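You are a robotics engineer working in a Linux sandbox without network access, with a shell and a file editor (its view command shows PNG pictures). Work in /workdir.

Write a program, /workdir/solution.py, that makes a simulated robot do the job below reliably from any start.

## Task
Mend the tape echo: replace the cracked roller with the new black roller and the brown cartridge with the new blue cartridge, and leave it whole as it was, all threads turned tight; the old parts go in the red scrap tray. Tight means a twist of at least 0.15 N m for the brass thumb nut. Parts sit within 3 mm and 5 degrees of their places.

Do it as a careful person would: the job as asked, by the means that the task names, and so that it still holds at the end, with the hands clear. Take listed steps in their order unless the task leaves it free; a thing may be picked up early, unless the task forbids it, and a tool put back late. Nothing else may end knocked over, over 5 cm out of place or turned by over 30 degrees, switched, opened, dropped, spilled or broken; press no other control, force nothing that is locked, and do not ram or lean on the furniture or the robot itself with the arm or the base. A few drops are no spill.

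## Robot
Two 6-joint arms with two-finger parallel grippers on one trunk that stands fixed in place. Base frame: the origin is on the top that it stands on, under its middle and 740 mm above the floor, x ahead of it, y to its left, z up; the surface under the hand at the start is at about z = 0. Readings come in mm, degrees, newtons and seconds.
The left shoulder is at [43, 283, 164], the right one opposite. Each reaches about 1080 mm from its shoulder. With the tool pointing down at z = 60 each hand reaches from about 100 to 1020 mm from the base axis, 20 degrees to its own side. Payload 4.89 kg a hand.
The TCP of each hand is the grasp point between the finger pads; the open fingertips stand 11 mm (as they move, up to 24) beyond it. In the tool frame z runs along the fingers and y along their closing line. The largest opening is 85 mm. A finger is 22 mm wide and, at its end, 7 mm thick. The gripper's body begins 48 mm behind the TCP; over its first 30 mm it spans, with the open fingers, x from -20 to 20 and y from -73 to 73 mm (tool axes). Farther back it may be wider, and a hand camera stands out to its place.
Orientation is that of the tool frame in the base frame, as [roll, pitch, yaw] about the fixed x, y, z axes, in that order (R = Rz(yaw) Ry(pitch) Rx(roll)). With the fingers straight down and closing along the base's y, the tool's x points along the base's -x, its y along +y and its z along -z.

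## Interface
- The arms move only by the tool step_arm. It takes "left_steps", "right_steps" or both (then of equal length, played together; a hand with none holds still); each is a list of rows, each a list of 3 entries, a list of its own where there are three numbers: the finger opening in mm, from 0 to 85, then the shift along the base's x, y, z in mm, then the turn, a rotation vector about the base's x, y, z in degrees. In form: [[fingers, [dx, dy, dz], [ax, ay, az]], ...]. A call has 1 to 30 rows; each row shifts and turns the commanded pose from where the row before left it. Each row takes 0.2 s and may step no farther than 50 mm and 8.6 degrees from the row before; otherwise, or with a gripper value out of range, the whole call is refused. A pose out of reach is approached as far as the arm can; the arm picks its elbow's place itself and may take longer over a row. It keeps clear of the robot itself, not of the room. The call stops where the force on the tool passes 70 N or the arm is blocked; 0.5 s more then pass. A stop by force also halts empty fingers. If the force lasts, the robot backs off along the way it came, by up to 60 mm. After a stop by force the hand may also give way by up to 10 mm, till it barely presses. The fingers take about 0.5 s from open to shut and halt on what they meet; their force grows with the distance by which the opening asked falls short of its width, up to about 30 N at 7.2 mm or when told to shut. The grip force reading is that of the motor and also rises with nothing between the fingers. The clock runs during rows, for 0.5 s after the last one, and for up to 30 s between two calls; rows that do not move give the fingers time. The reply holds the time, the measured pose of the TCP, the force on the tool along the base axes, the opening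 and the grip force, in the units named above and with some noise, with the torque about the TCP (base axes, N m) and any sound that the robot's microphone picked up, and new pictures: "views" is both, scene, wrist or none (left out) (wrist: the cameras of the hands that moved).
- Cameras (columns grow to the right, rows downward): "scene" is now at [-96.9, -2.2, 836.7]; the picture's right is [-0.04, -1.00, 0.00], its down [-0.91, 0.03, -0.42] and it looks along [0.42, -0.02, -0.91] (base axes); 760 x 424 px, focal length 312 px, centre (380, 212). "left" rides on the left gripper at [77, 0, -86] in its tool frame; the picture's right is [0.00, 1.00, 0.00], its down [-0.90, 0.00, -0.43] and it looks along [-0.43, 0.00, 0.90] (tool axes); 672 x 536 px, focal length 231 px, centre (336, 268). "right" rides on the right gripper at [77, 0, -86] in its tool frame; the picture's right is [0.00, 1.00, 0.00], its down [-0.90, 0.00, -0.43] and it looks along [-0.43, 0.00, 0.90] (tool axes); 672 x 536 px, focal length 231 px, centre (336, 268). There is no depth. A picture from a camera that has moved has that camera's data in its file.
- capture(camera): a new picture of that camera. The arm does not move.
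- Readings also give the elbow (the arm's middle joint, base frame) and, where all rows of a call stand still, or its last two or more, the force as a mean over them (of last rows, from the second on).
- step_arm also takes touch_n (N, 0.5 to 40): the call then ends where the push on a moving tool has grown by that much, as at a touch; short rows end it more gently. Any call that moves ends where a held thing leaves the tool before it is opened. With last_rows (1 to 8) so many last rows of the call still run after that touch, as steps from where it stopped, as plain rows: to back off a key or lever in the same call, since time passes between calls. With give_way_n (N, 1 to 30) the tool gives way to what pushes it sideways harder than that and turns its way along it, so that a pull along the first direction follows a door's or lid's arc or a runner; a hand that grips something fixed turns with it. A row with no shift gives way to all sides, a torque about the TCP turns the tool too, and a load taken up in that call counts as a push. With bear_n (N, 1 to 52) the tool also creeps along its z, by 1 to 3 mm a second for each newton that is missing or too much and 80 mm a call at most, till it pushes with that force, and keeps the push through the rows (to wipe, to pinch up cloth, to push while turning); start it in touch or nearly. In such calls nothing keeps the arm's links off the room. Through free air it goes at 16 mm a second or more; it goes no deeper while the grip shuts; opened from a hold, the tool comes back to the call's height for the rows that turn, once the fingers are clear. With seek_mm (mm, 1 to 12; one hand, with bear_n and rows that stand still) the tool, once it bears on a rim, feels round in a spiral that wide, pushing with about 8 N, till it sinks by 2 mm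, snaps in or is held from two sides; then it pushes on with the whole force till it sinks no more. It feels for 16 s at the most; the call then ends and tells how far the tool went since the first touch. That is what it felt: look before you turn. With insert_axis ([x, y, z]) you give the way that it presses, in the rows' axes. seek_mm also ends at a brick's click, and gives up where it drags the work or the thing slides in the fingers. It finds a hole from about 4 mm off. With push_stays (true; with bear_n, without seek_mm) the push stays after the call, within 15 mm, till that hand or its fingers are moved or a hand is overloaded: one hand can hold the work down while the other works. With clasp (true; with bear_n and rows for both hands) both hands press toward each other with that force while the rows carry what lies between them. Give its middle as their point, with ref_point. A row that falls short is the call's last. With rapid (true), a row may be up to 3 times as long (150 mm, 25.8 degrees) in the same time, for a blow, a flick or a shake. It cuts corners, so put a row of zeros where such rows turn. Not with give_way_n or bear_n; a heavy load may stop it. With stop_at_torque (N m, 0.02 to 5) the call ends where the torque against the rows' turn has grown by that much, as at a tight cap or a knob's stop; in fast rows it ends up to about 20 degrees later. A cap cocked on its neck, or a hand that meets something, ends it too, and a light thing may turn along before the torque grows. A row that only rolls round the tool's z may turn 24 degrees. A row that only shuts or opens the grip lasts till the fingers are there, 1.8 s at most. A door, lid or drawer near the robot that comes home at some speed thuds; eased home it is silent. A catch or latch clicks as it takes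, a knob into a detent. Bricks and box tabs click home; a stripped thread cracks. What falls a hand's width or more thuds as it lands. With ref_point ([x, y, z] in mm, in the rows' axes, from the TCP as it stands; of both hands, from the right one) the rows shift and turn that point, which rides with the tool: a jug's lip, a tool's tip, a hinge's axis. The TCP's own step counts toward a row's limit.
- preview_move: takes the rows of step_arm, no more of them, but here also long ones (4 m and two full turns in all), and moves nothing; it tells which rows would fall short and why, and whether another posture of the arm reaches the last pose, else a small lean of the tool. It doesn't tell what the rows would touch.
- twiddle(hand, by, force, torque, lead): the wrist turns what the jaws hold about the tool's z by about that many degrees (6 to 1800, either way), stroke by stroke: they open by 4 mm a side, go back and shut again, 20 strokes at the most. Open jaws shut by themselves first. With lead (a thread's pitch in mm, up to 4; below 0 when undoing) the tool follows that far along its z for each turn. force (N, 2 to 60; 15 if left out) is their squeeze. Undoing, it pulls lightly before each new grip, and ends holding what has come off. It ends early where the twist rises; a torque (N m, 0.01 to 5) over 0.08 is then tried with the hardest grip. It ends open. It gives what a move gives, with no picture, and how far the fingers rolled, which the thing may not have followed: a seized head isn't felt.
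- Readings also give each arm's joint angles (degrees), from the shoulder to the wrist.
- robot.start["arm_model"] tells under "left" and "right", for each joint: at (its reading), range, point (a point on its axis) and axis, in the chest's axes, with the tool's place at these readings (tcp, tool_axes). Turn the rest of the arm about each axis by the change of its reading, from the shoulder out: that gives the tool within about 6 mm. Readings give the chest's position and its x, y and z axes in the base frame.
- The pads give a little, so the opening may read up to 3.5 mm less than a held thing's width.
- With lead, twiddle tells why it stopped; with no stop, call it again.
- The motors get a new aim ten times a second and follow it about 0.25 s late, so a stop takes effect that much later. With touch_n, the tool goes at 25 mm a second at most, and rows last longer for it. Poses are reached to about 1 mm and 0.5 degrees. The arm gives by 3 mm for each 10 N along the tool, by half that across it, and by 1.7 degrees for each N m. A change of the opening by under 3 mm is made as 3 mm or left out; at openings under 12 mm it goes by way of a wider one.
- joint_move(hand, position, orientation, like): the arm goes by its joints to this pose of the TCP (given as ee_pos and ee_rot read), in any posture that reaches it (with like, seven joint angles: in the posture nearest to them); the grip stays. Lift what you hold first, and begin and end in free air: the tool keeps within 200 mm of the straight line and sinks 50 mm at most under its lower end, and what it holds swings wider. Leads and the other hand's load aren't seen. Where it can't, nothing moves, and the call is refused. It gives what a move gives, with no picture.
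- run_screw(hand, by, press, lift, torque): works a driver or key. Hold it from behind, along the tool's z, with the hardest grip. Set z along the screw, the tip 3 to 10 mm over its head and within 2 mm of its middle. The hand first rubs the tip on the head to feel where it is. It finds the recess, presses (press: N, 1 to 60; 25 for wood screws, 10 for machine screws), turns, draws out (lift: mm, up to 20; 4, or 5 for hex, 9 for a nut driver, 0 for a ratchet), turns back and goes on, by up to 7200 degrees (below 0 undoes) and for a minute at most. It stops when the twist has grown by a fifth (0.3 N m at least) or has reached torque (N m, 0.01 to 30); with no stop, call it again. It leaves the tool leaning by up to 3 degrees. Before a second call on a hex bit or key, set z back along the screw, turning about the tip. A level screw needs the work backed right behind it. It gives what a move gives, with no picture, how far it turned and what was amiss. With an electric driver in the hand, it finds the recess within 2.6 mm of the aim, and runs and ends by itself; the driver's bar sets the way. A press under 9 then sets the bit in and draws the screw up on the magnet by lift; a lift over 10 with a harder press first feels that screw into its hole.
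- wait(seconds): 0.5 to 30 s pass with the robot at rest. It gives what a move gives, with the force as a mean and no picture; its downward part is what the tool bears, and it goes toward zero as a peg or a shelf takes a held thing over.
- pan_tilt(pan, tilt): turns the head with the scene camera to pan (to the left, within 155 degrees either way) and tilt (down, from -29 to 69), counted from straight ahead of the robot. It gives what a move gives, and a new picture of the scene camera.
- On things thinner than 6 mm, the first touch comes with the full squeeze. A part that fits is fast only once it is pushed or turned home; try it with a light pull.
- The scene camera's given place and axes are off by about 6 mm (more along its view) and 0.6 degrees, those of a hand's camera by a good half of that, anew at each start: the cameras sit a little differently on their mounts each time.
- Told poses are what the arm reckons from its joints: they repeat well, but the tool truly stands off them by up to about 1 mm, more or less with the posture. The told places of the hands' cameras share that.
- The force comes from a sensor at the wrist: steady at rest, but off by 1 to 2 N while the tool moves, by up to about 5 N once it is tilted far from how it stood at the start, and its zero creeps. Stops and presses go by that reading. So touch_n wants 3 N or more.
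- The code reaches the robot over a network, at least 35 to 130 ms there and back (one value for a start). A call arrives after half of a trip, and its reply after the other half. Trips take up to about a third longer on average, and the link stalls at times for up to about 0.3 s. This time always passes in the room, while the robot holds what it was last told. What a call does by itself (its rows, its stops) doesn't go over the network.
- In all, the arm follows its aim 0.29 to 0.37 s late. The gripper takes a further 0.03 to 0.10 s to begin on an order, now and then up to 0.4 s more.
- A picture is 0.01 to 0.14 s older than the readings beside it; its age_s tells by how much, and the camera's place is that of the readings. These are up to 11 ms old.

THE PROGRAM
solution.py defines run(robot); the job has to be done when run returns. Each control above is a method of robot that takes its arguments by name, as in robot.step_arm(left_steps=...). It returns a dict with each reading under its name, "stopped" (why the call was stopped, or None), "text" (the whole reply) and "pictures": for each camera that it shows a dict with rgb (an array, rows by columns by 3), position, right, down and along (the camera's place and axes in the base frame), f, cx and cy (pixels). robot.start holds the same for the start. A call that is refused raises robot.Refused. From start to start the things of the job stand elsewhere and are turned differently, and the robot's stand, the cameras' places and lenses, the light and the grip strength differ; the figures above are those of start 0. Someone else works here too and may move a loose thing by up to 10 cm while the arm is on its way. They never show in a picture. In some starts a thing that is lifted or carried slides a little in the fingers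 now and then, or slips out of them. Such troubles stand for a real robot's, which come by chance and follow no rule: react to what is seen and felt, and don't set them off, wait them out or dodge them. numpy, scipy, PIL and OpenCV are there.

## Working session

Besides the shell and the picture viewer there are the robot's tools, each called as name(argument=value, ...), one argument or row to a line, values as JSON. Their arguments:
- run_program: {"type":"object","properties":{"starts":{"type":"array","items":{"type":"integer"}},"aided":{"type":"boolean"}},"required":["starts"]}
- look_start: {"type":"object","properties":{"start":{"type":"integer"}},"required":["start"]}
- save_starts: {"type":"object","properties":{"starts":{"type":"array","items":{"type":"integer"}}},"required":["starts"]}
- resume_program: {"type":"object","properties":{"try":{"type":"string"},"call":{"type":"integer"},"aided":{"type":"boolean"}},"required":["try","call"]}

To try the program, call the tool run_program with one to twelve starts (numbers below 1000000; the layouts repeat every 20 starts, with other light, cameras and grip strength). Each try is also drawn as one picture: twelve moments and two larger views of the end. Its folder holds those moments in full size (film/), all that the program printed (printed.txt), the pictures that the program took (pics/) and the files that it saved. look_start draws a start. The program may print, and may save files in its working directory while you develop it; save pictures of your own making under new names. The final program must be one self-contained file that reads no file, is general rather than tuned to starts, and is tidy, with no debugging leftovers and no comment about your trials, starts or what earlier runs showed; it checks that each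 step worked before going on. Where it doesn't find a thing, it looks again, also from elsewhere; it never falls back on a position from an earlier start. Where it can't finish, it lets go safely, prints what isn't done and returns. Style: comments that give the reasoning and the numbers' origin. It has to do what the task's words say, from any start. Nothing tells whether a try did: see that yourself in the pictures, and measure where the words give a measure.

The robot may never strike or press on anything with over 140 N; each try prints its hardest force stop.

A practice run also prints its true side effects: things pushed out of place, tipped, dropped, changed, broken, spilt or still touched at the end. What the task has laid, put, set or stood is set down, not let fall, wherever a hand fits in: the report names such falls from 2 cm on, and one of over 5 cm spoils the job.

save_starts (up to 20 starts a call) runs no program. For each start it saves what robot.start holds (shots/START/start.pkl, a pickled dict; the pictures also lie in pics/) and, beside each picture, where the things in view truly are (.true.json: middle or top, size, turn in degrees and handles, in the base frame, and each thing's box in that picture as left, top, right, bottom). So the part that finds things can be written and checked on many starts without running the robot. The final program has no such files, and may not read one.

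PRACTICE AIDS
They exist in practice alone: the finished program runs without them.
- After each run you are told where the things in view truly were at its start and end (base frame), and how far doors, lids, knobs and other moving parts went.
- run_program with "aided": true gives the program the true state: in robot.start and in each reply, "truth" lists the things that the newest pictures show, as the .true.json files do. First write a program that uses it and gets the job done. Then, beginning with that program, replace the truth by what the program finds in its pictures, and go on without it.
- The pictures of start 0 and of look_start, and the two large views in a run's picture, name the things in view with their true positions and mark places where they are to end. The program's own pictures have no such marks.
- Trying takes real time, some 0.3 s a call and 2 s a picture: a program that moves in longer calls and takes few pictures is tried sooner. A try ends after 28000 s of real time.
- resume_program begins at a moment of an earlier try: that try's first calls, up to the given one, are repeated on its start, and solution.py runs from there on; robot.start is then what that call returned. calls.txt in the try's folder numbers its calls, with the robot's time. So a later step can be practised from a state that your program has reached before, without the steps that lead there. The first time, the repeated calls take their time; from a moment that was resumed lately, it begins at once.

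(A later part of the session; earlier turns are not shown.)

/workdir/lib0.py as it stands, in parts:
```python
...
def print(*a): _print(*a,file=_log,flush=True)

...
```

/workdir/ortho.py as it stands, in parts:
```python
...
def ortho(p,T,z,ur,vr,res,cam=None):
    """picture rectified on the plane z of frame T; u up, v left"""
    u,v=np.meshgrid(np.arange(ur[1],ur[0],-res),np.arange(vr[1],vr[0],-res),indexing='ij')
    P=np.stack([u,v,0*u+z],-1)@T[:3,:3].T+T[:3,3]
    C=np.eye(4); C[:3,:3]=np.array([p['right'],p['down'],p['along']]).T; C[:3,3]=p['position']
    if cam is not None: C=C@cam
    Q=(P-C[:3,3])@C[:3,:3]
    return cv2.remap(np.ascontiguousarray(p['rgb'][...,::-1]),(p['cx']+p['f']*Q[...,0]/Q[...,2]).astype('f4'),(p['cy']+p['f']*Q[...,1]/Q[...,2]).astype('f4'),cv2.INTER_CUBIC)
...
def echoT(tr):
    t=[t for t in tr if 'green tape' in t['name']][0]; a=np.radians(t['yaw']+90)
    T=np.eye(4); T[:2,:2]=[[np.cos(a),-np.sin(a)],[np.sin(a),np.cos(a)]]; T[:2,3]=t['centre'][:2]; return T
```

View /workdir/v/a.png

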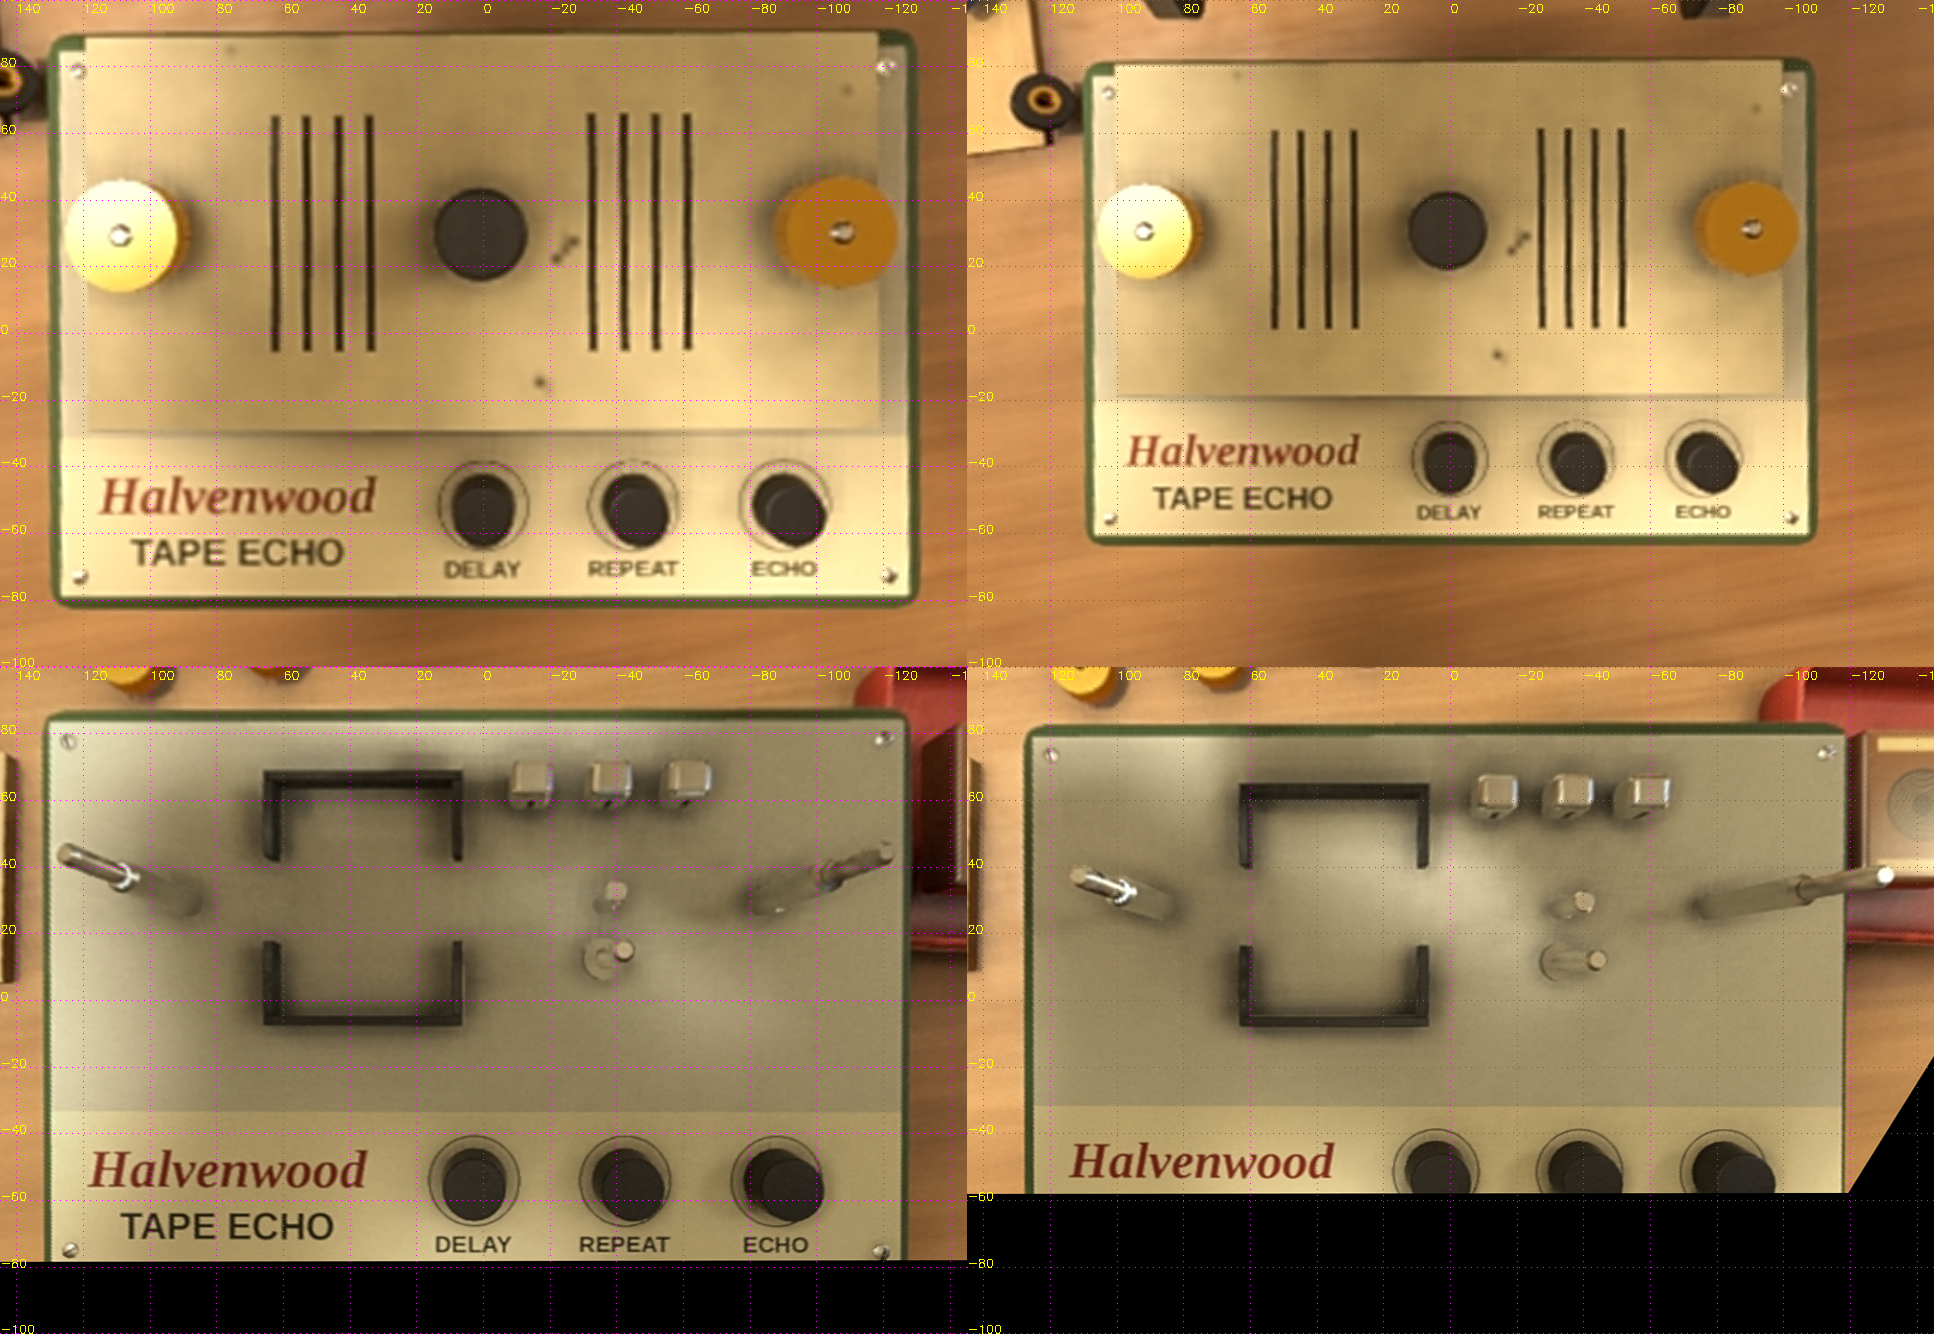

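```bash
mkdir -p /workdir/src; cd /workdir; cat > src/a_geom.py <<'E'
import itertools

import cv2
import numpy as np
from numpy.linalg import inv, norm
from scipy.spatial.transform import Rotation


# ---------------------------------------------------------------------------------------------
# Frames and boxes. A pose is a 4 x 4 matrix in mm; a solid is (pose, [[low corner, high corner]]).
# ---------------------------------------------------------------------------------------------

X, Y, Z = np.eye(3)


def shift(x=0., y=0., z=0.):
    pose = np.eye(4)
    pose[:3, 3] = x, y, z
    return pose


def turn(axis, degrees):
    pose = np.eye(4)
    pose[:3, :3] = Rotation.from_rotvec(np.asarray(axis, float) * degrees, degrees=True).as_matrix()
    return pose


def twist(six):
    """Pose from a shift (mm) and a rotation vector (degrees)."""
    return shift(*six[:3]) @ turn(six[3:], 1)


def untwist(pose):
    return np.r_[pose[:3, 3], Rotation.from_matrix(pose[:3, :3]).as_rotvec(degrees=True)]


def carry(pose, points):
    return np.asarray(points, float) @ pose[:3, :3].T + pose[:3, 3]


def unit(v):
    return v / np.maximum(norm(v, axis=-1, keepdims=True), 1e-9)


def angle(a, b):
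    return np.degrees(np.arccos(np.clip(unit(a) @ unit(b), -1, 1)))


def wrap(degrees, period=360):
    return (degrees + period / 2) % period - period / 2


def heading(pose):
    return np.degrees(np.arctan2(pose[1, 0], pose[0, 0]))


def standing(point, yaw=0.):
    return shift(*point) @ turn(Z, yaw)


def tipped(axis):
    """The least rotation that takes z to this axis."""
    hinge = np.cross(Z, axis)
    return turn(unit(hinge) if norm(hinge) > 1e-6 else X, angle(Z, axis))


def boxes(*rows):
    """Boxes from rows of (x from, x to, y from, y to, z from, z to)."""
    return np.sort(np.array(rows, float).reshape(-1, 3, 2)).transpose(0, 2, 1)


def hull_points(shape, pitch):
    """Points all over the faces of these boxes, at most pitch apart."""
    found = []
    for low, high in shape:
        lines = [np.linspace(a, b, int(np.ceil((b - a) / pitch)) + 1) for a, b in zip(low, high)]
        grid = np.stack(np.meshgrid(*lines), -1).reshape(-1, 3)
        found.append(grid[((grid == low) | (grid == high)).any(1)])
    return np.vstack(found)


def clearance(points, solids):
    """Least distance from the points to the solids; below 0 inside one."""
    least = np.inf
    for pose, shape in solids:
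        local = carry(inv(pose), points)[:, None]
        out = np.maximum(shape[:, 0] - local, local - shape[:, 1])
        least = min(least, (norm(np.maximum(out, 0), axis=2) + np.minimum(out.max(2), 0)).min())
    return least


def hidden(points, eye, solids):
    """Which points have a solid between them and the eye."""
    blocked = np.zeros(len(points), bool)
    for pose, shape in solids:
        start = carry(inv(pose), eye)
        way = carry(inv(pose), points)[:, None] - start + 1e-9
        a, b = (shape[:, 0] - start) / way, (shape[:, 1] - start) / way
        enter, leave = np.minimum(a, b).max(2), np.maximum(a, b).min(2)
        blocked |= ((enter < leave) & (enter < 0.99) & (enter > 0)).any(1)
    return blocked


# ---------------------------------------------------------------------------------------------
# The hand
# ---------------------------------------------------------------------------------------------

DOWN = turn(Y, 180)  # fingers down, closing along y, the camera on the robot's side


def fingertip(opening):
    """How far the tips stand beyond the TCP: they swing on 57 mm links, 11 mm out when open."""
    return np.sqrt(57.15 ** 2 - (opening / 2 - 5.3) ** 2) - 32.4


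def hand_shape(opening):
    """Pads, knuckles, links, palm, body and camera in the tool frame, as measured from the side."""
    tip, pad = fingertip(opening), opening / 2
    rows = [(-20, 20, -42, 42, -95, -48), (-38, 38, -38, 38, -200, -95), (38, 97, -21, 21, -122, -78)]
    for s in (1, -1):
        rows += [(-11, 11, s * pad, s * (pad + 8), tip - 20, tip),
                 (-11, 11, s * pad, s * (pad + 13), tip - 38, tip - 20),
                 (-15, 15, s * (pad - 2), s * (pad + 31), tip - 58, tip - 35),
                 (-20, 20, s * 10, s * min(pad + 44, 74), -90, tip - 55)]
    return boxes(*rows)
E
cat > src/b_fit.py <<'E'


# ---------------------------------------------------------------------------------------------
# Pictures, and fitting a model's edges to them
# ---------------------------------------------------------------------------------------------

# An edge sample is a row: point (3), tangent (3), outward direction (3), kind, half width.
# ANY is a step of any colour, DARK and LIGHT say how the inside looks, STRIPE is a thin dark line.
ANY, DARK, LIGHT, STRIPE = range(4)
EDGE_SEEN = 0.07  # contrast across 2 px that stands clear of the grain of wood and sensor


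def samples(points, tangent, outward, kind, half_width=0.):
    rows = np.empty((len(points), 11))
    rows[:, :3], rows[:, 3:6], rows[:, 6:9], rows[:, 9:] = points, tangent, outward, (kind, half_width)
    return rows


def segment(a, b, outward, kind, pitch, half_width=0.):
    a, b = np.array(a, float), np.array(b, float)
    count = max(2, int(norm(b - a) / pitch))
    at = (np.arange(count)[:, None] + 0.5) / count
    return samples(a + at * (b - a), unit(b - a), outward, kind, half_width)


def circle(centre, radius, kind, count, half_width=0.):
    at = (np.arange(count) + 0.5) * 2 * np.pi / count
    out = np.c_[np.cos(at), np.sin(at), 0 * at]
    return samples(centre + radius * out, np.cross(Z, out), out, kind, half_width)


def rectangle(centre, half_x, half_y, kind, pitch, corner=0.):
    sides = []
    for out, along, depth, half in ((X, Y, half_x, half_y), (Y, X, half_y, half_x)):
        for s in (1, -1):
            middle, reach = centre + s * depth * out, (half - corner) * along
            sides.append(segment(middle - reach, middle + reach, s * out, kind, pitch))
    return np.vstack(sides)


def cylinder(eye, centre, radius, height, kind, count):
    """The outline of an upright cylinder as seen from the eye."""
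    to_eye, found = eye - centre, []
    for s in (1, -1):
        rim = circle(centre + s * height / 2 * Z, radius, kind, count)
        side_seen = rim[:, 6:9] @ to_eye > radius
        found.append(rim[side_seen != (s * to_eye[2] > height / 2)])
    distance = norm(to_eye[:2])
    if distance > 1.5 * radius:
        for s in (1, -1):
            out = turn(Z, s * np.degrees(np.arccos(radius / distance)))[:3, :2] @ unit(to_eye[:2])
            middle = centre + radius * out
            found.append(segment(middle - 0.4 * height * Z, middle + 0.4 * height * Z, out, kind, 2.5))
    return np.vstack(found)


def block(eye, centre, half, kind, pitch, fillet=0.):
    """The outline of a box with rounded edges as seen from the eye."""
    to_eye, axes, half, found = eye - centre, np.eye(3), np.array(half, float), []
    for i, j, k in ((0, 1, 2), (1, 2, 0), (2, 0, 1)):
        for s, t in itertools.product((1, -1), repeat=2):
            if (s * to_eye[i] > half[i]) == (t * to_eye[j] > half[j]):
                continue
            core = centre + s * (half[i] - fillet) * axes[i] + t * (half[j] - fillet) * axes[j]
            out = unit(np.cross(axes[k], eye - core))
            out *= np.sign(s * out[i] + t * out[j])
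            reach = (half[k] - fillet - 1) * axes[k]
            found.append(segment(core + fillet * out - reach, core + fillet * out + reach, out, kind, pitch))
    return np.vstack(found)


class View:
    """One picture, with the camera's place and the solids that stand in its way."""

    def __init__(self, picture, mount, blockers=()):
        self.rgb = cv2.GaussianBlur(picture['rgb'].astype(np.float32), (0, 0), 0.6)
        self.f, self.centre = picture['f'], np.array([picture['cx'], picture['cy']]) - 0.5
        self.told = shift(*picture['position'])
        axes = np.array([picture[k] for k in ('right', 'down', 'along')]).T
        self.told[:3, :3] = Rotation.from_matrix(axes).as_matrix()
        self.pose = self.told @ mount
        self.blockers = list(blockers)

    @property
    def eye(self):
        return self.pose[:3, 3]

    def project(self, points):
        local = carry(inv(self.pose), points)
        return self.centre + self.f * local[..., :2] / np.maximum(local[..., 2:], 1e-3)

    def ray(self, pixel):
        return self.pose[:3, :3] @ unit(np.r_[(np.asarray(pixel) - self.centre) / self.f, 1])

    def at_height(self, pixel, z):
        way = self.ray(pixel)
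        return self.eye + way * (z - self.eye[2]) / min(way[2], -1e-3)

    def sees(self, points, solids=(), border=3):
        pixels = self.project(points)
        inside = ((pixels > border) & (pixels < np.array(self.rgb.shape[1::-1]) - 1 - border)).all(1)
        return inside & ~hidden(points, self.eye, self.blockers + list(solids))

    def pick(self, layer, pixels):
        pixels = np.clip(pixels, -9, 9999).astype(np.float32)
        return cv2.remap(layer, pixels[..., 0], pixels[..., 1], cv2.INTER_LINEAR)

    def find_edges(self, pixels, normals, kinds, half_widths, reach):
        """Offset along each normal (px) and contrast of the best edge of its kind within reach."""
        gap = np.clip(np.round(2 * half_widths), 2, 8).astype(int)[:, None]
        last = int(2 * reach) + 1
        at = np.arange(-last - 10, last + 11) / 2
        along = normals[:, ::-1] * (1, -1)
        lines = pixels[:, None] + at[:, None] * normals[:, None]
        profile = sum(self.pick(self.rgb, lines + k * along[:, None]) for k in (-1, 0, 1)) / 3
        step = (profile[:, 4:] - profile[:, :-4]) / (profile[:, 6:-6].mean((1, 2), keepdims=True) + 25)
        rise, rows, at = step.mean(2), np.arange(len(step))[:, None], at[10:-10]
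        index = np.arange(len(at)) + 8
        contrast = np.choose(kinds[:, None].astype(int), [
            norm(step[:, index], axis=2) / np.sqrt(3), rise[:, index], -rise[:, index],
            np.minimum(rise[rows, index + gap], -rise[rows, index - gap])
            + (rise[rows, index + gap] - rise[rows, index - gap]) / 2])
        middle, before, after = contrast[:, 1:-1], contrast[:, :-2], contrast[:, 2:]
        peaks = np.where((middle >= before) & (middle >= after), np.maximum(middle, 0), 0)
        best = (rows[:, 0], (np.sqrt(peaks) * np.exp(-(at[1:-1] / reach) ** 2 / 2)).argmax(1))
        bend = np.minimum(before[best] + after[best] - 2 * middle[best], -1e-6)
        return at[1:-1][best[1]] + np.clip((before[best] - after[best]) / bend, -1, 1) / 4, peaks[best]


def match(view, model, pose, reach, solids=()):
    """Pair the model's visible edge samples with the picture's edges.

    Returns the samples, their offsets (px), contrasts, and how each offset answers a small shift
    of its point in the camera's axes.
    """
    rows = model(carry(inv(pose), view.eye))
    rows = rows[view.sees(carry(pose, rows[:, :3]), solids)]
    if not len(rows):
        return rows, np.zeros(0), np.zeros(0), np.zeros((0, 3))
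    to_camera = inv(view.pose) @ pose
    points, rotation = carry(to_camera, rows[:, :3]), to_camera[:3, :3]
    across = np.cross(points, rows[:, 3:6] @ rotation.T)
    outward = (across * (rows[:, 6:9] @ rotation.T)).sum(1, keepdims=True)
    across *= np.where(outward < 0, -1, 1) / np.maximum(norm(across[:, :2], axis=1, keepdims=True), 1e-9)
    gain = across * view.f / points[:, 2:]
    half_widths = rows[:, 10] * (gain * (rows[:, 6:9] @ rotation.T)).sum(1)
    pixels = view.centre + view.f * points[:, :2] / points[:, 2:]
    return (rows, *view.find_edges(pixels, across[:, :2], rows[:, 9], half_widths, reach), gain)


def fit(views, model, pose, slack, reaches=(6, 4, 3, 2, 2, 1.5), solids=(), mount_slack=None):
    """Move the pose till the model's edges lie on those of the pictures (robust Gauss-Newton).

    slack is how far the pose may be off: mm along, then degrees about its own axes. With
    mount_slack the camera's seat on the hand is fitted too, and the views are corrected by it.
    Returns the pose and the share of the model's visible edges that were found where it puts them.
    """
    first, seat = pose, np.eye(4)
    stiffness = 1 / np.r_[slack, mount_slack or [1e-4] * 6] ** 2
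    for reach in reaches:
        normal, pull = np.diag(stiffness), -stiffness * np.r_[untwist(inv(first) @ pose), untwist(seat)]
        for view in views:
            rows, offset, contrast, gain = match(view, model, pose, reach, solids)
            to_camera = inv(view.pose) @ pose
            own = gain @ to_camera[:3, :3]
            slope = np.c_[own, np.radians(np.cross(rows[:, :3], own)),
                          -gain, -np.radians(np.cross(carry(to_camera, rows[:, :3]), gain))]
            weight = np.clip(contrast / EDGE_SEEN - 0.5, 0, 1) / (1 + (offset / (0.4 * reach)) ** 2)
            normal, pull = normal + slope.T * weight @ slope, pull + slope.T * weight @ offset
        step = np.linalg.solve(normal, pull)
        pose, seat = pose @ twist(step[:6]), seat @ twist(step[6:])
        for view in views if mount_slack else ():
            view.pose = view.pose @ twist(step[6:])
    return pose, support(views, model, pose, solids)


def support(views, model, pose, solids=()):
    found = np.concatenate([np.clip(contrast / EDGE_SEEN - 0.5, 0, 1) * np.exp(-(offset / 1.1) ** 4)
                            for _, offset, contrast, _ in (match(v, model, pose, 2, solids) for v in views)])
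    return found.sum() / max(len(found), 20)
E
cat > dv.py <<'E'
"""offline helpers"""
import pickle,glob,sys,os
for _f in sorted(glob.glob('/workdir/src/[a-y]_*.py')): exec(compile(open(_f).read(),_f,'exec'))
np.set_printoptions(precision=2,suppress=True,linewidth=170)
def load(f): return pickle.load(open(f if f.endswith('pkl') else f+'.pkl','rb'))
def tool(r,h):
    T=shift(*r[h+'_ee_pos']); T[:3,:3]=Rotation.from_euler('xyz',r[h+'_ee_rot'],degrees=True).as_matrix(); return T
def oldview(f,mount=np.eye(4)):
    d=load(f); r=d['read']; bl=[]
    for h in ('left','right'):
        if norm(d['pic']['position']-r[h+'_ee_pos'])<130: bl=[(tool(r,h),hand_shape(r[h+'_width']))]
    v=View(d['pic'],mount,bl); v.truth=d['truth']; v.read=r; v.name=f; return v
def tr(truth,name): return [t for t in truth if name in t['name'] and 'centre' in t]
def echo_true(truth):
    t=tr(truth,'green tape')[0]; return standing(t['centre'][:2]+[0],t['yaw']+90)
def draw(view,model,pose,solids=(),sc=3,crop=None,reach=2,im=None):
    if im is None: im=cv2.resize((255*(np.clip(view.rgb,0,255)[...,::-1]/255)**.8).astype('u1'),None,fx=sc,fy=sc,interpolation=cv2.INTER_CUBIC)
    rows,off,con,gain=match(view,model,pose,reach,solids); px=view.project(carry(pose,rows[:,:3]))
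    for p,o,c in zip(px,off,con):
        ok=c>EDGE_SEEN and abs(o)<1
        cv2.circle(im,tuple(np.round((p+.5)*sc-.5).astype(int).tolist()),1,(0,255,0) if ok else (255,0,255),-1)
    if crop:
        c=np.round(view.project(pose[:3,3])*sc).astype(int); im=cv2.getRectSubPix(im,(crop,crop),(float(c[0]),float(c[1])))
    return im[::-1,::-1].copy()
def sheet(ims,cols,out='/workdir/v/a.png'):
    H=max(i.shape[0] for i in ims); W=max(i.shape[1] for i in ims)
    ims=[cv2.copyMakeBorder(i,0,H-i.shape[0],0,W-i.shape[1],0) for i in ims]
    while len(ims)%cols: ims.append(ims[0]*0)
    cv2.imwrite(out,np.vstack([np.hstack(ims[i:i+cols]) for i in range(0,len(ims),cols)]))
def label(im,s): cv2.putText(im,s,(3,14),0,.45,(0,255,255),1); return im
E
cat > t1.py <<'E'
from dv import *
G=dict(pl=(82.,127.),ring=(-55,13.5),slot=116.)
def groups(eye):
    g={}
    r=rectangle(80*Z,82,127,LIGHT,5,4)
    for n,d in (('back',X),('front',-X),('left',Y),('right',-Y)): g[n]=r[r[:,6:9]@d>.5]
    for v in (0,-45,-90):
        g['ring%d'%v]=circle(np.array([-55,v,80.]),13.5,STRIPE,32,.3)
        g['knob%d'%v]=cylinder(eye,np.array([-55,v,86.]),9,12,DARK,32)
    for v in (26,34,42,50):
        for s in (1,-1): g['slot%d'%(s*v)]=segment((28-27,s*v,116),(28+27,s*v,116),Y,STRIPE,4,1.)
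    g['cknob']=cylinder(eye,np.array([28,0,125.]),11,18,DARK,32)
    return g
model=lambda eye: np.vstack(list(groups(eye).values()))
for s in (2,5,15,12):
  for h in ('left','right'):
    fs=sorted(glob.glob('runs/019_start%d/cal_%s?.pkl'%(s,h)))
    if not fs: continue
    vs=[oldview(f) for f in fs]; E=echo_true(vs[0].truth)
    sol=lambda E:[(E,boxes((-22,78,-100,100,80,115.5)))]
    P,q=fit(vs,model,E,[3,3,1,.01,.01,2],(12,10,8,6,4,3,3,2,2,1.5,1.5,1.5),sol(E),[4,4,4,1,1,1])
    print(s,h,untwist(inv(E)@P),'mount',untwist(inv(vs[0].told)@vs[0].pose),round(q,2),np.array([support([v],model,P,sol(P)) for v in vs]))
    if s==2 and h=='left': sheet([draw(v,model,P,sol(P),1.4) for v in vs[:4]],2)
E
python3 t1.py
```

```text
2 left [ 0.52  0.27 -0.43  0.    0.    0.29] mount [-2.46 -2.99  0.29  0.05  0.41  0.04] 0.59 [0.65 0.65 0.59 0.58 0.55 0.54 0.59]
2 right [ 0.91  1.41 -1.66  0.   -0.    0.49] mount [ 0.57  0.59 -7.4   0.05  0.16 -0.15] 0.62 [0.66 0.66 0.6  0.62 0.58 0.58 0.61]
5 left [ 0.65  0.5  -0.22 -0.    0.    0.61] mount [-1.69 -1.46  0.91 -0.17  0.8  -0.08] 0.49 [0.54 0.52 0.48 0.5  0.38 0.48 0.5 ]
5 right [ 0.18  1.19 -0.93  0.    0.    0.25] mount [-0.14  0.49  2.79  0.14  0.08 -0.08] 0.57 [0.61 0.62 0.56 0.56 0.53 0.53 0.57]
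15 left [ 0.16  0.47 -0.88  0.    0.    0.19] mount [-3.1   2.51  1.66  0.23 -0.19 -0.18] 0.6 [0.65 0.64 0.59 0.59 0.58 0.53 0.6 ]
15 right [-0.66  1.72 -0.96 -0.    0.    0.44] mount [-1.31  3.39 -3.81 -0.04  0.12 -0.23] 0.58 [0.64 0.63 0.57 0.59 0.53 0.52 0.58]
12 right [-0.4   0.15 -1.02  0.    0.    0.05] mount [ 1.42  2.23 -1.72  0.04  0.24 -0.02] 0.61 [0.65 0.68 0.58 0.6  0.58 0.56 0.61]
```

View /workdir/v/a.png

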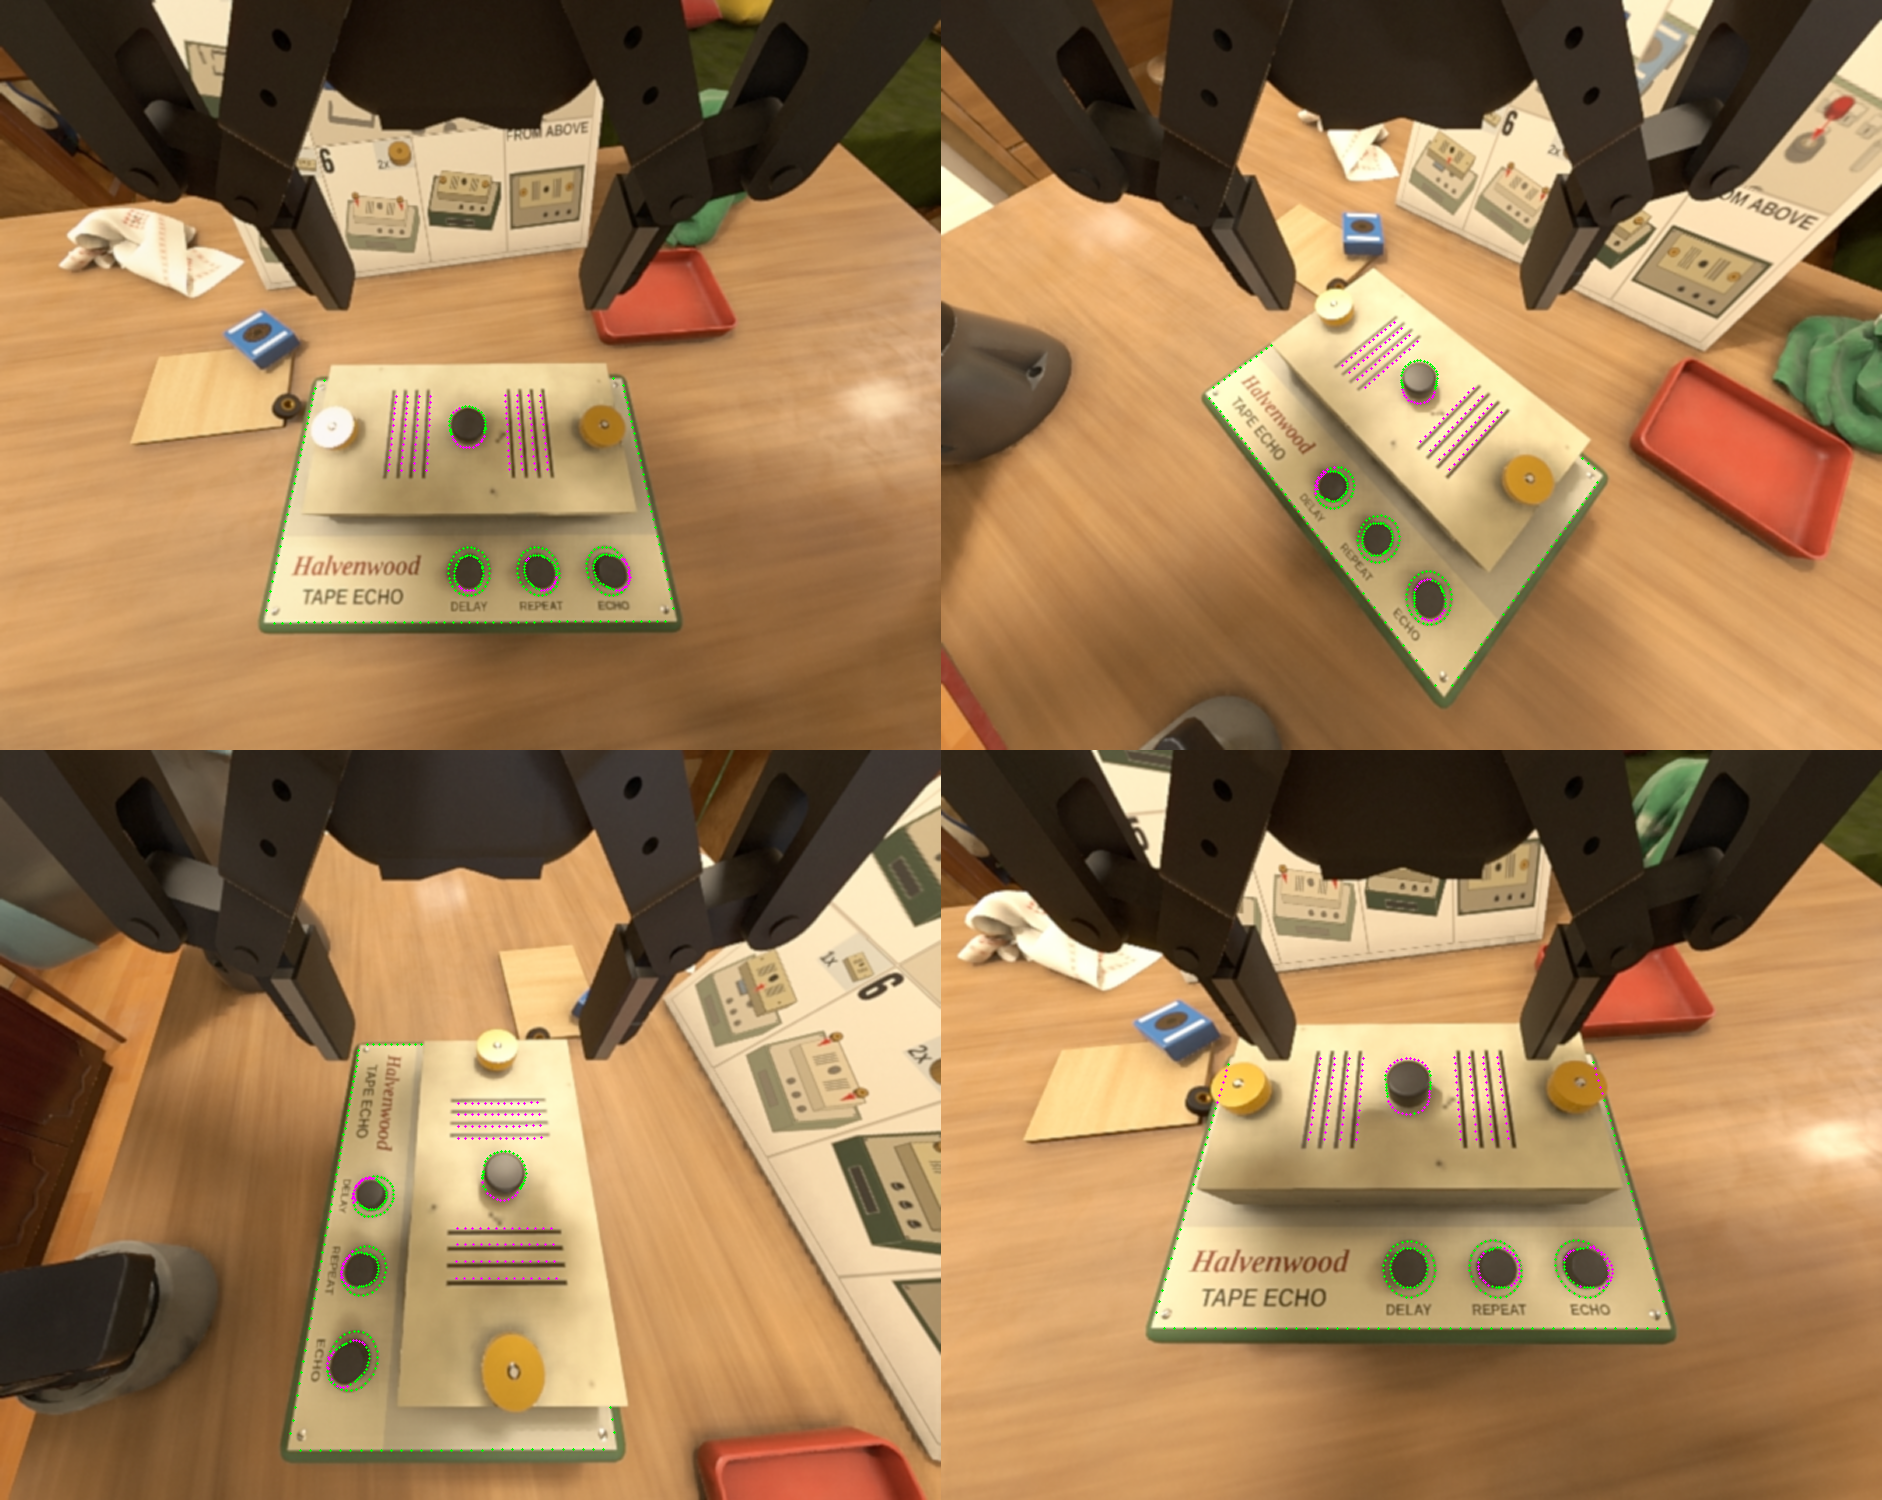

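```bash
cd /workdir; cat >> dv.py <<'E'
def refine(sets,make,par,fixed=(),iters=8,reaches=None,verbose=True):
    """sets: list of dict(views,pose,slack,mslack,solids(fn)); make(par)->model. Joint fit of the model's numbers."""
    keys=[k for k in par if k not in fixed]; n=len(keys)
    for it in range(iters):
        reach=(reaches or [4,3,3,2,2,2,1.5,1.5,1.5,1.5])[it]
        A=np.eye(n)/9; b=np.zeros(n); model=make(par); rs=[]
        for S in sets:
            sol=S.get('solids',lambda P:[])
            S['pose'],S['q']=fit(S['views'],model,S['pose'],S['slack'],(reach,)*2,sol(S['pose']),S.get('mslack'))
            pose=S['pose']; N=np.zeros((n+12,n+12)); N[n:,n:]=np.diag(1/np.r_[S['slack'],S.get('mslack') or [1e-4]*6]**2); g=np.zeros(n+12)
            for v in S['views']:
                eye=carry(inv(pose),v.eye); base=model(eye); vis=v.sees(carry(pose,base[:,:3]),sol(pose))
                rows,off,con,gain=match(v,model,pose,reach,sol(pose)); tc=inv(v.pose)@pose; own=gain@tc[:3,:3]; J=[]
                if not len(rows): continue
                for k in keys:
                    m=make({**par,k:par[k]+1e-4})(eye)
                    J.append((((m-base)[vis,:3]/1e-4)*own).sum(1) if m.shape==base.shape else 0*off)
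                J=np.c_[np.clip(np.array(J).T,-50,50),own,np.radians(np.cross(rows[:,:3],own)),-gain,-np.radians(np.cross(carry(tc,rows[:,:3]),gain))]
                w=np.clip(con/EDGE_SEEN-.5,0,1)/(1+(off/(.4*reach))**2); N+=J.T*w@J; g+=J.T*w@off; rs.append(off[con>EDGE_SEEN])
            K=N[:n,n:]@inv(N[n:,n:]); A+=N[:n,:n]-K@N[n:,:n]; b+=g[:n]-K@g[n:]
        d=np.linalg.solve(A,b); par={**par,**{k:par[k]+x for k,x in zip(keys,d)}}
    if verbose: print({k:round(float(x),2) for k,x in par.items()},'median |res|',np.median(abs(np.concatenate(rs))).round(3))
    return par
E
cat > t1.py <<'E'
from dv import *
par=dict(hu=82.,hv=127.,z=80.,ru=-55.,rv=0.,rd=45.,rr=13.5,kr=9.,kz0=80.,kz1=92.,s0=28.,sd=8.,sz=116.,su=28.,sv=0.,sl=29.,cr=11.,cz0=122.,cz1=134.,cu=28.,cv=0.,strip=-34.)
def make(p):
  def model(eye):
    g=[rectangle(p['z']*Z,p['hu'],p['hv'],LIGHT,5.01,4), segment((p['strip'],-120,p['z']),(p['strip'],120,p['z']),X,ANY,8)]
    for k in range(3):
        v=p['rv']-k*p['rd']
        g+=[circle(np.array([p['ru'],v,p['z']]),p['rr'],STRIPE,32,.3),cylinder(eye,np.array([p['ru'],v,(p['kz0']+p['kz1'])/2]),p['kr'],p['kz1']-p['kz0'],DARK,32)]
    for k in range(4):
        for s in (1,-1):
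            v=p['sv']+s*(p['s0']+k*p['sd']); g.append(segment((1,v,p['sz']),(55,v,p['sz']),Y,STRIPE,4,1.))
            for t in (1,-1): g.append(samples(np.array([[p['su']+t*p['sl'],v,p['sz']]]),Y,t*X,DARK))
    g.append(cylinder(eye,np.array([p['cu'],p['cv'],(p['cz0']+p['cz1'])/2]),p['cr'],p['cz1']-p['cz0'],DARK,32))
    return np.vstack(g)
  return model
sets=[]
sol=lambda E:[(E,boxes((-22,78,-100,100,80,115.5),(17,39,74,96,116,129),(17,39,-96,-74,116,129),*[(-61,-49,v-6,v+6,81,91) for v in (0,-45,-90)]))]
for s in (2,5,15,12):
  for h in ('left','right'):
    fs=sorted(glob.glob('runs/019_start%d/cal_%s?.pkl'%(s,h)))
    if not fs: continue
    vs=[oldview(f) for f in fs]; E=echo_true(vs[0].truth)
    P,q=fit(vs,make(par),E,[3,3,1,.01,.01,2],(12,10,8,6,4,3,3,2,2),sol(E),[4,4,4,1,1,1])
    sets.append(dict(views=vs,pose=P,slack=[3,3,1,.01,.01,2],mslack=[4,4,4,1,1,1],solids=sol,E=E,n=(s,h)))
par=refine(sets,make,par,fixed=('z',))
for S in sets:
    vs=S['views']; print(S['n'],untwist(inv(S['E'])@S['pose']),'mount',untwist(inv(vs[0].told)@vs[0].pose),round(S['q'],2))
    print('    per view', np.array([untwist(inv(S['pose'])@fit([v],make(par),S['pose'],[3,3,3,.01,.01,2],(2,2,1.5),sol(S['pose']))[0])[[0,1,2,5]] for v in vs]).T.round(1).tolist())
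S=sets[2]; sheet([draw(v,make(par),S['pose'],sol(S['pose']),2)[380:1000,250:1100] for v in S['views'][2:6]],2)
E
python3 t1.py
```

```text
{'hu': 81.97, 'hv': 126.82, 'z': 80.0, 'ru': -54.89, 'rv': 0.01, 'rd': 44.95, 'rr': 13.31, 'kr': 9.24, 'kz0': 78.6, 'kz1': 86.57, 's0': 27.99, 'sd': 8.0, 'sz': 115.87, 'su': 28.02, 'sv': 0.01, 'sl': 29.84, 'cr': 10.67, 'cz0': 122.54, 'cz1': 132.32, 'cu': 28.04, 'cv': 0.06, 'strip': -34.24} median |res| 0.123
(2, 'left') [ 0.44  0.28 -0.31  0.04 -0.01  0.07] mount [-2.28 -3.47  0.51 -0.01  0.33  0.23] 0.95
    per view [[0.1, -0.0, -0.0, -0.0, -0.0, -0.0, 0.0], [-0.0, 0.0, -0.0, 0.0, 0.0, 0.1, -0.1], [-0.1, 0.1, 0.0, -0.0, 0.0, -0.0, 0.2], [-0.0, 0.0, 0.0, -0.0, -0.0, -0.0, -0.0]]
(2, 'right') [ 0.89  1.35 -1.28 -0.02 -0.03  0.45] mount [ 0.94  0.31 -7.21  0.01  0.08 -0.15] 0.95
    per view [[0.0, -0.2, -0.0, 0.1, 0.2, -0.1, -0.0], [0.1, 0.1, 0.1, -0.1, 0.1, -0.1, -0.2], [0.1, -0.1, -0.1, -0.1, 0.0, 0.2, -0.0], [-0.0, 0.0, 0.0, 0.0, -0.0, -0.0, 0.0]]
(5, 'left') [ 0.51  0.3  -0.22 -0.01  0.01  0.32] mount [ 0.13 -2.25  0.87 -0.32  0.39 -0.06] 0.85
    per view [[-0.0, 0.1, -0.1, 0.0, -0.1, 0.0, 0.1], [-0.0, 0.1, -0.1, -0.1, 0.0, 0.2, -0.1], [-0.1, 0.3, 0.0, -0.1, -0.0, -0.2, 0.3], [0.0, 0.1, 0.0, -0.0, -0.0, 0.0, -0.0]]
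(5, 'right') [ 0.14  1.17 -0.85  0.01 -0.01  0.1 ] mount [ 0.19  0.02  2.94  0.05 -0.01  0.01] 0.92
    per view [[-0.1, 0.0, 0.1, 0.0, 0.0, -0.0, 0.1], [-0.0, -0.0, 0.0, 0.0, -0.1, 0.1, -0.0], [-0.0, 0.0, 0.2, -0.2, 0.0, 0.0, 0.3], [-0.0, 0.0, 0.0, -0.0, -0.0, 0.0, -0.0]]
(15, 'left') [ 0.12  0.43 -0.74  0.03  0.02  0.17] mount [-3.28  2.31  1.98  0.21 -0.14 -0.16] 0.94
    per view [[-0.1, 0.1, 0.1, 0.0, 0.1, 0.0, -0.0], [-0.0, 0.1, 0.0, 0.1, -0.1, -0.2, 0.1], [0.2, -0.2, 0.0, 0.0, 0.1, -0.3, 0.3], [-0.0, 0.0, -0.0, 0.0, 0.0, -0.0, -0.0]]
(15, 'right') [-0.63  1.67 -0.81 -0.01  0.01  0.43] mount [-1.07  3.39 -3.53 -0.03  0.08 -0.27] 0.93
    per view [[-0.1, -0.1, 0.0, 0.1, -0.0, 0.0, 0.1], [0.0, 0.0, -0.0, -0.1, -0.0, 0.1, 0.1], [0.2, -0.1, -0.1, -0.1, 0.0, -0.2, 0.3], [0.0, -0.0, -0.0, 0.0, 0.0, 0.0, -0.0]]
(12, 'right') [-0.43  0.13 -0.66  0.03 -0.01 -0.08] mount [ 1.65  2.16 -1.6   0.04  0.17  0.07] 0.95
    per view [[0.1, -0.1, 0.0, 0.1, -0.0, -0.1, -0.1], [0.1, 0.0, 0.0, 0.0, -0.0, 0.0, -0.1], [0.2, 0.2, -0.1, -0.1, -0.0, -0.0, 0.1], [0.0, 0.0, 0.0, -0.0, 0.0, -0.0, 0.0]]
```

View /workdir/v/a.png

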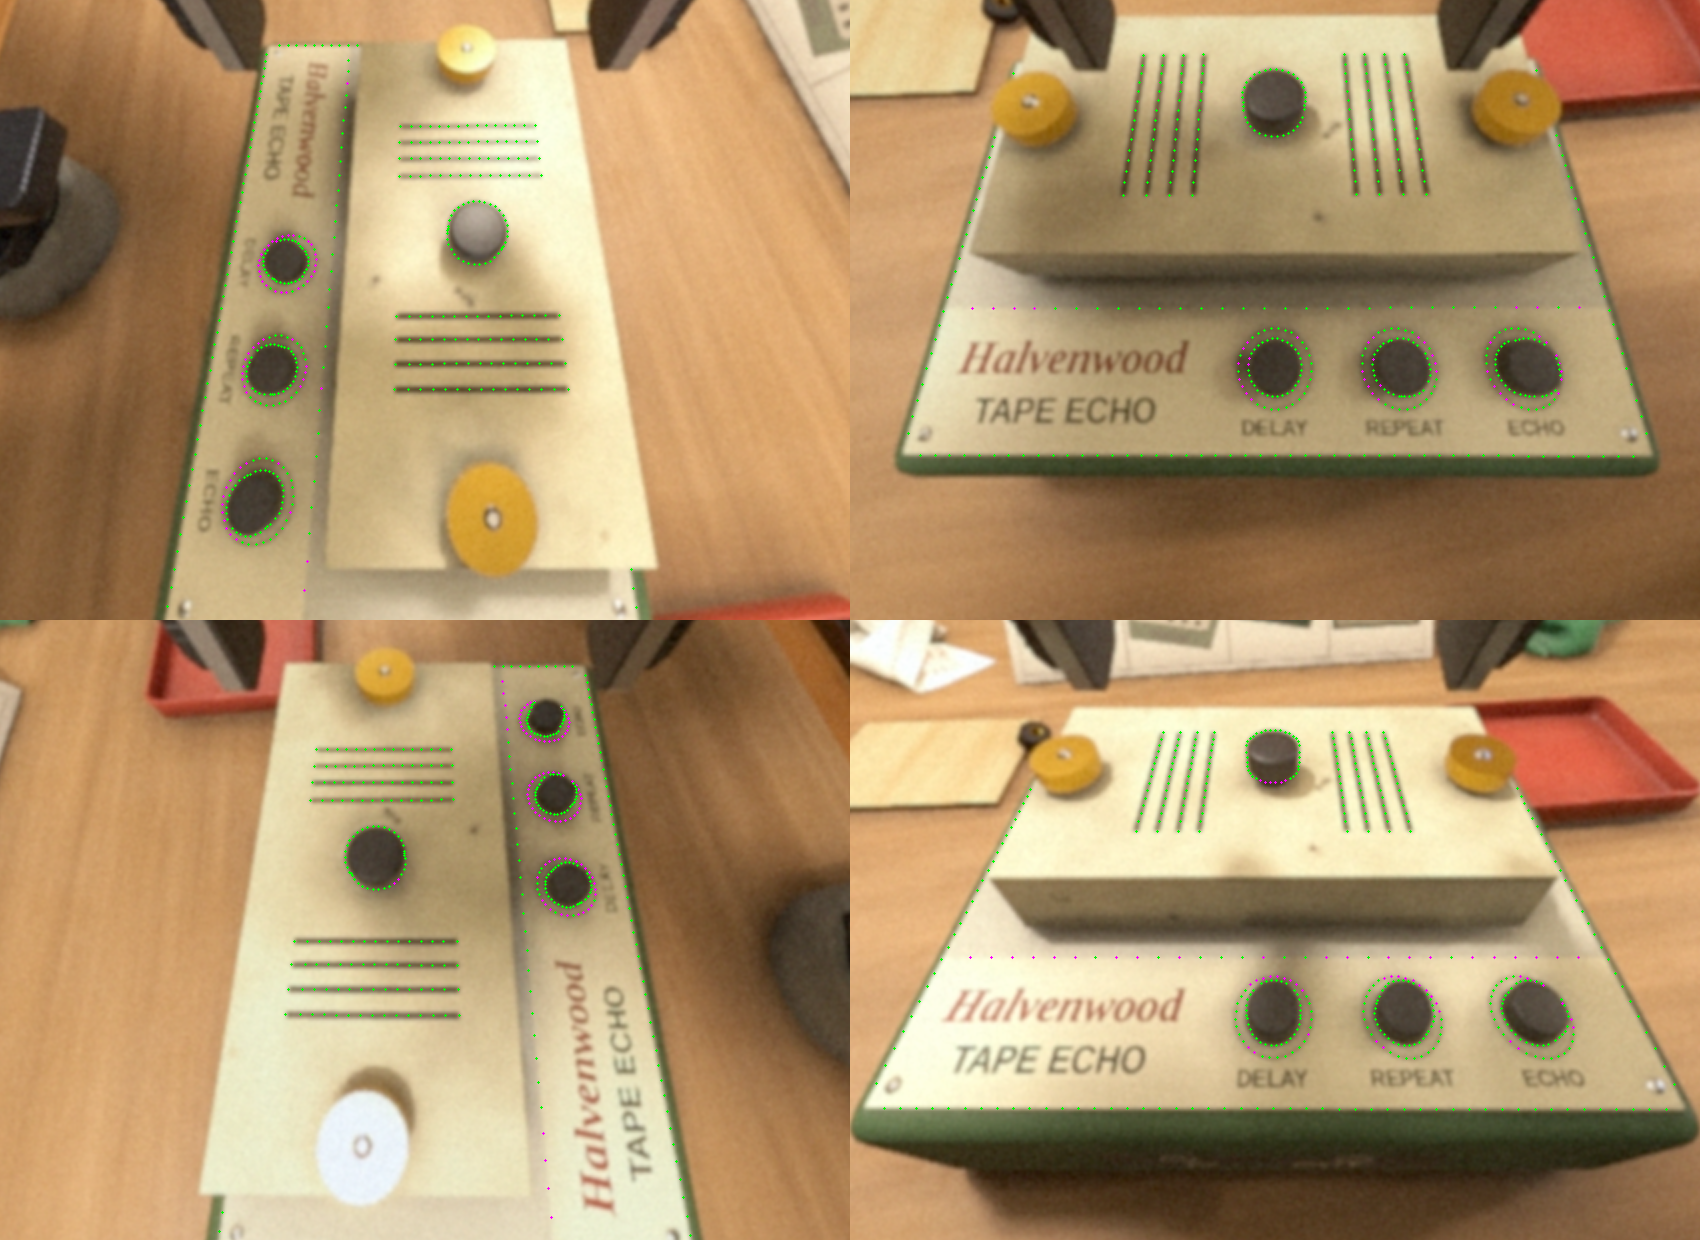

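```bash
cd /workdir; cat > src/c_models.py <<'E'


# ---------------------------------------------------------------------------------------------
# The tape echo. Its frame lies on the table under its middle: x to the back, y to the left.
# All measures were taken from calibrated pictures of the device and its parts.
# ---------------------------------------------------------------------------------------------

DECK = 80.
CONTROLS = [np.array([-54.9, y, DECK]) for y in (0, -45, -90)]


def deck_edges(eye):
    """What is printed or fixed on the deck and shows with the cover on or off."""
    found = [rectangle(DECK * Z, 82, 126.8, LIGHT, 5, 4)]
    for place in CONTROLS:
        found += [circle(place, 13.3, STRIPE, 32, 0.3), cylinder(eye, place + 2.6 * Z, 9.25, 8, DARK, 24)]
    return np.vstack(found)


def cover_edges(eye):
    """The cover's frame is under its middle: 36 high, with eight slots and a mushroom knob."""
    found = [cylinder(eye, 47.4 * Z, 10.7, 9.8, DARK, 32)]
    for y in (-52, -44, -36, -28, 28, 36, 44, 52):
        found += [segment((-27, y, 35.9), (27, y, 35.9), Y, STRIPE, 4, 1.),
                  samples(np.array([[-29.9, y, 35.9], [29.9, y, 35.9]]), Y, [-X, X], DARK)]
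    return np.vstack(found)


def placed(model, pose):
    """A model's edges in the frame in which it has this pose."""
    def edges(eye):
        rows = model(carry(inv(pose), eye))
        rows[:, :9] = (rows[:, :9].reshape(-1, 3) @ pose[:3, :3].T).reshape(-1, 9)
        rows[:, :3] += pose[:3, 3]
        return rows
    return edges


def joined(*models):
    return lambda eye: np.vstack([model(eye) for model in models])
E
cat > t2.py <<'E'
from dv import *
import ortho as O
fs=['runs/009_start0/i%d'%i for i in range(7)]+['runs/010_start0/e%d'%i for i in range(1,6)]
vs=[oldview(f) for f in fs]; E=echo_true(vs[0].truth)
P,q=fit(vs,deck_edges,E,[3,3,1,.01,.01,2],(12,10,8,6,4,3,3,2,2,1.5,1.5),[],[4,4,4,1,1,1])
M=inv(vs[0].told)@vs[0].pose; print(untwist(inv(E)@P),untwist(M),q); np.save('M0.npy',M)
Ps=[fit([v],deck_edges,P,[3,3,1,.01,.01,2],(3,2,2,1.5))[0] for v in vs]
print(np.array([untwist(inv(P)@p) for p in Ps]).T[[0,1,2,5]]); print(np.array([carry(inv(P),v.eye) for v in vs]).T.round())
o=[]
def rect(i,z,ur=(-15,75),vr=(-100,100),res=.2): return O.grid(O.ortho(load(fs[i])['pic'],Ps[i],z,ur,vr,res,M),ur,vr,res,10)
sheet([label(rect(i,z),'%s z%d'%(fs[i],z)) for i,z in ((2,100),(2,108),(8,88),(9,88),(8,104),(11,104))],2)
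E
python3 t2.py
```

```text
[-0.52 -0.08 -0.24 -0.    0.01 -0.1 ] [-4.46 -1.17  1.06  0.42  0.3   0.24] 0.9015023349325875
[[ 0.11 -0.09 -0.1   0.03  0.06  0.04  0.06  0.12 -0.18 -0.03  0.07  0.05]
 [ 0.09  0.04 -0.2   0.32 -0.16  0.07  0.24 -0.15  0.06  0.17 -0.16 -0.2 ]
 [ 0.08 -0.11 -0.03 -0.02 -0.14  0.21 -0.01  0.14  0.14 -0.19  0.29 -0.27]
 [ 0.   -0.01 -0.02  0.04 -0.03  0.01  0.01 -0.01  0.04 -0.01 -0.04  0.03]]
[[ -35.   -5.  -11.    2.  -66.   16. -125.   -6.    7.  -47.   16. -114.]
 [  -5.   -2.  -44.   26.  -45. -117.  -44.   -1.   28.  -41. -116.  -13.]
 [ 304.  254.  225.  225.  234.  234.  194.  244.  234.  234.  219.  193.]]
```

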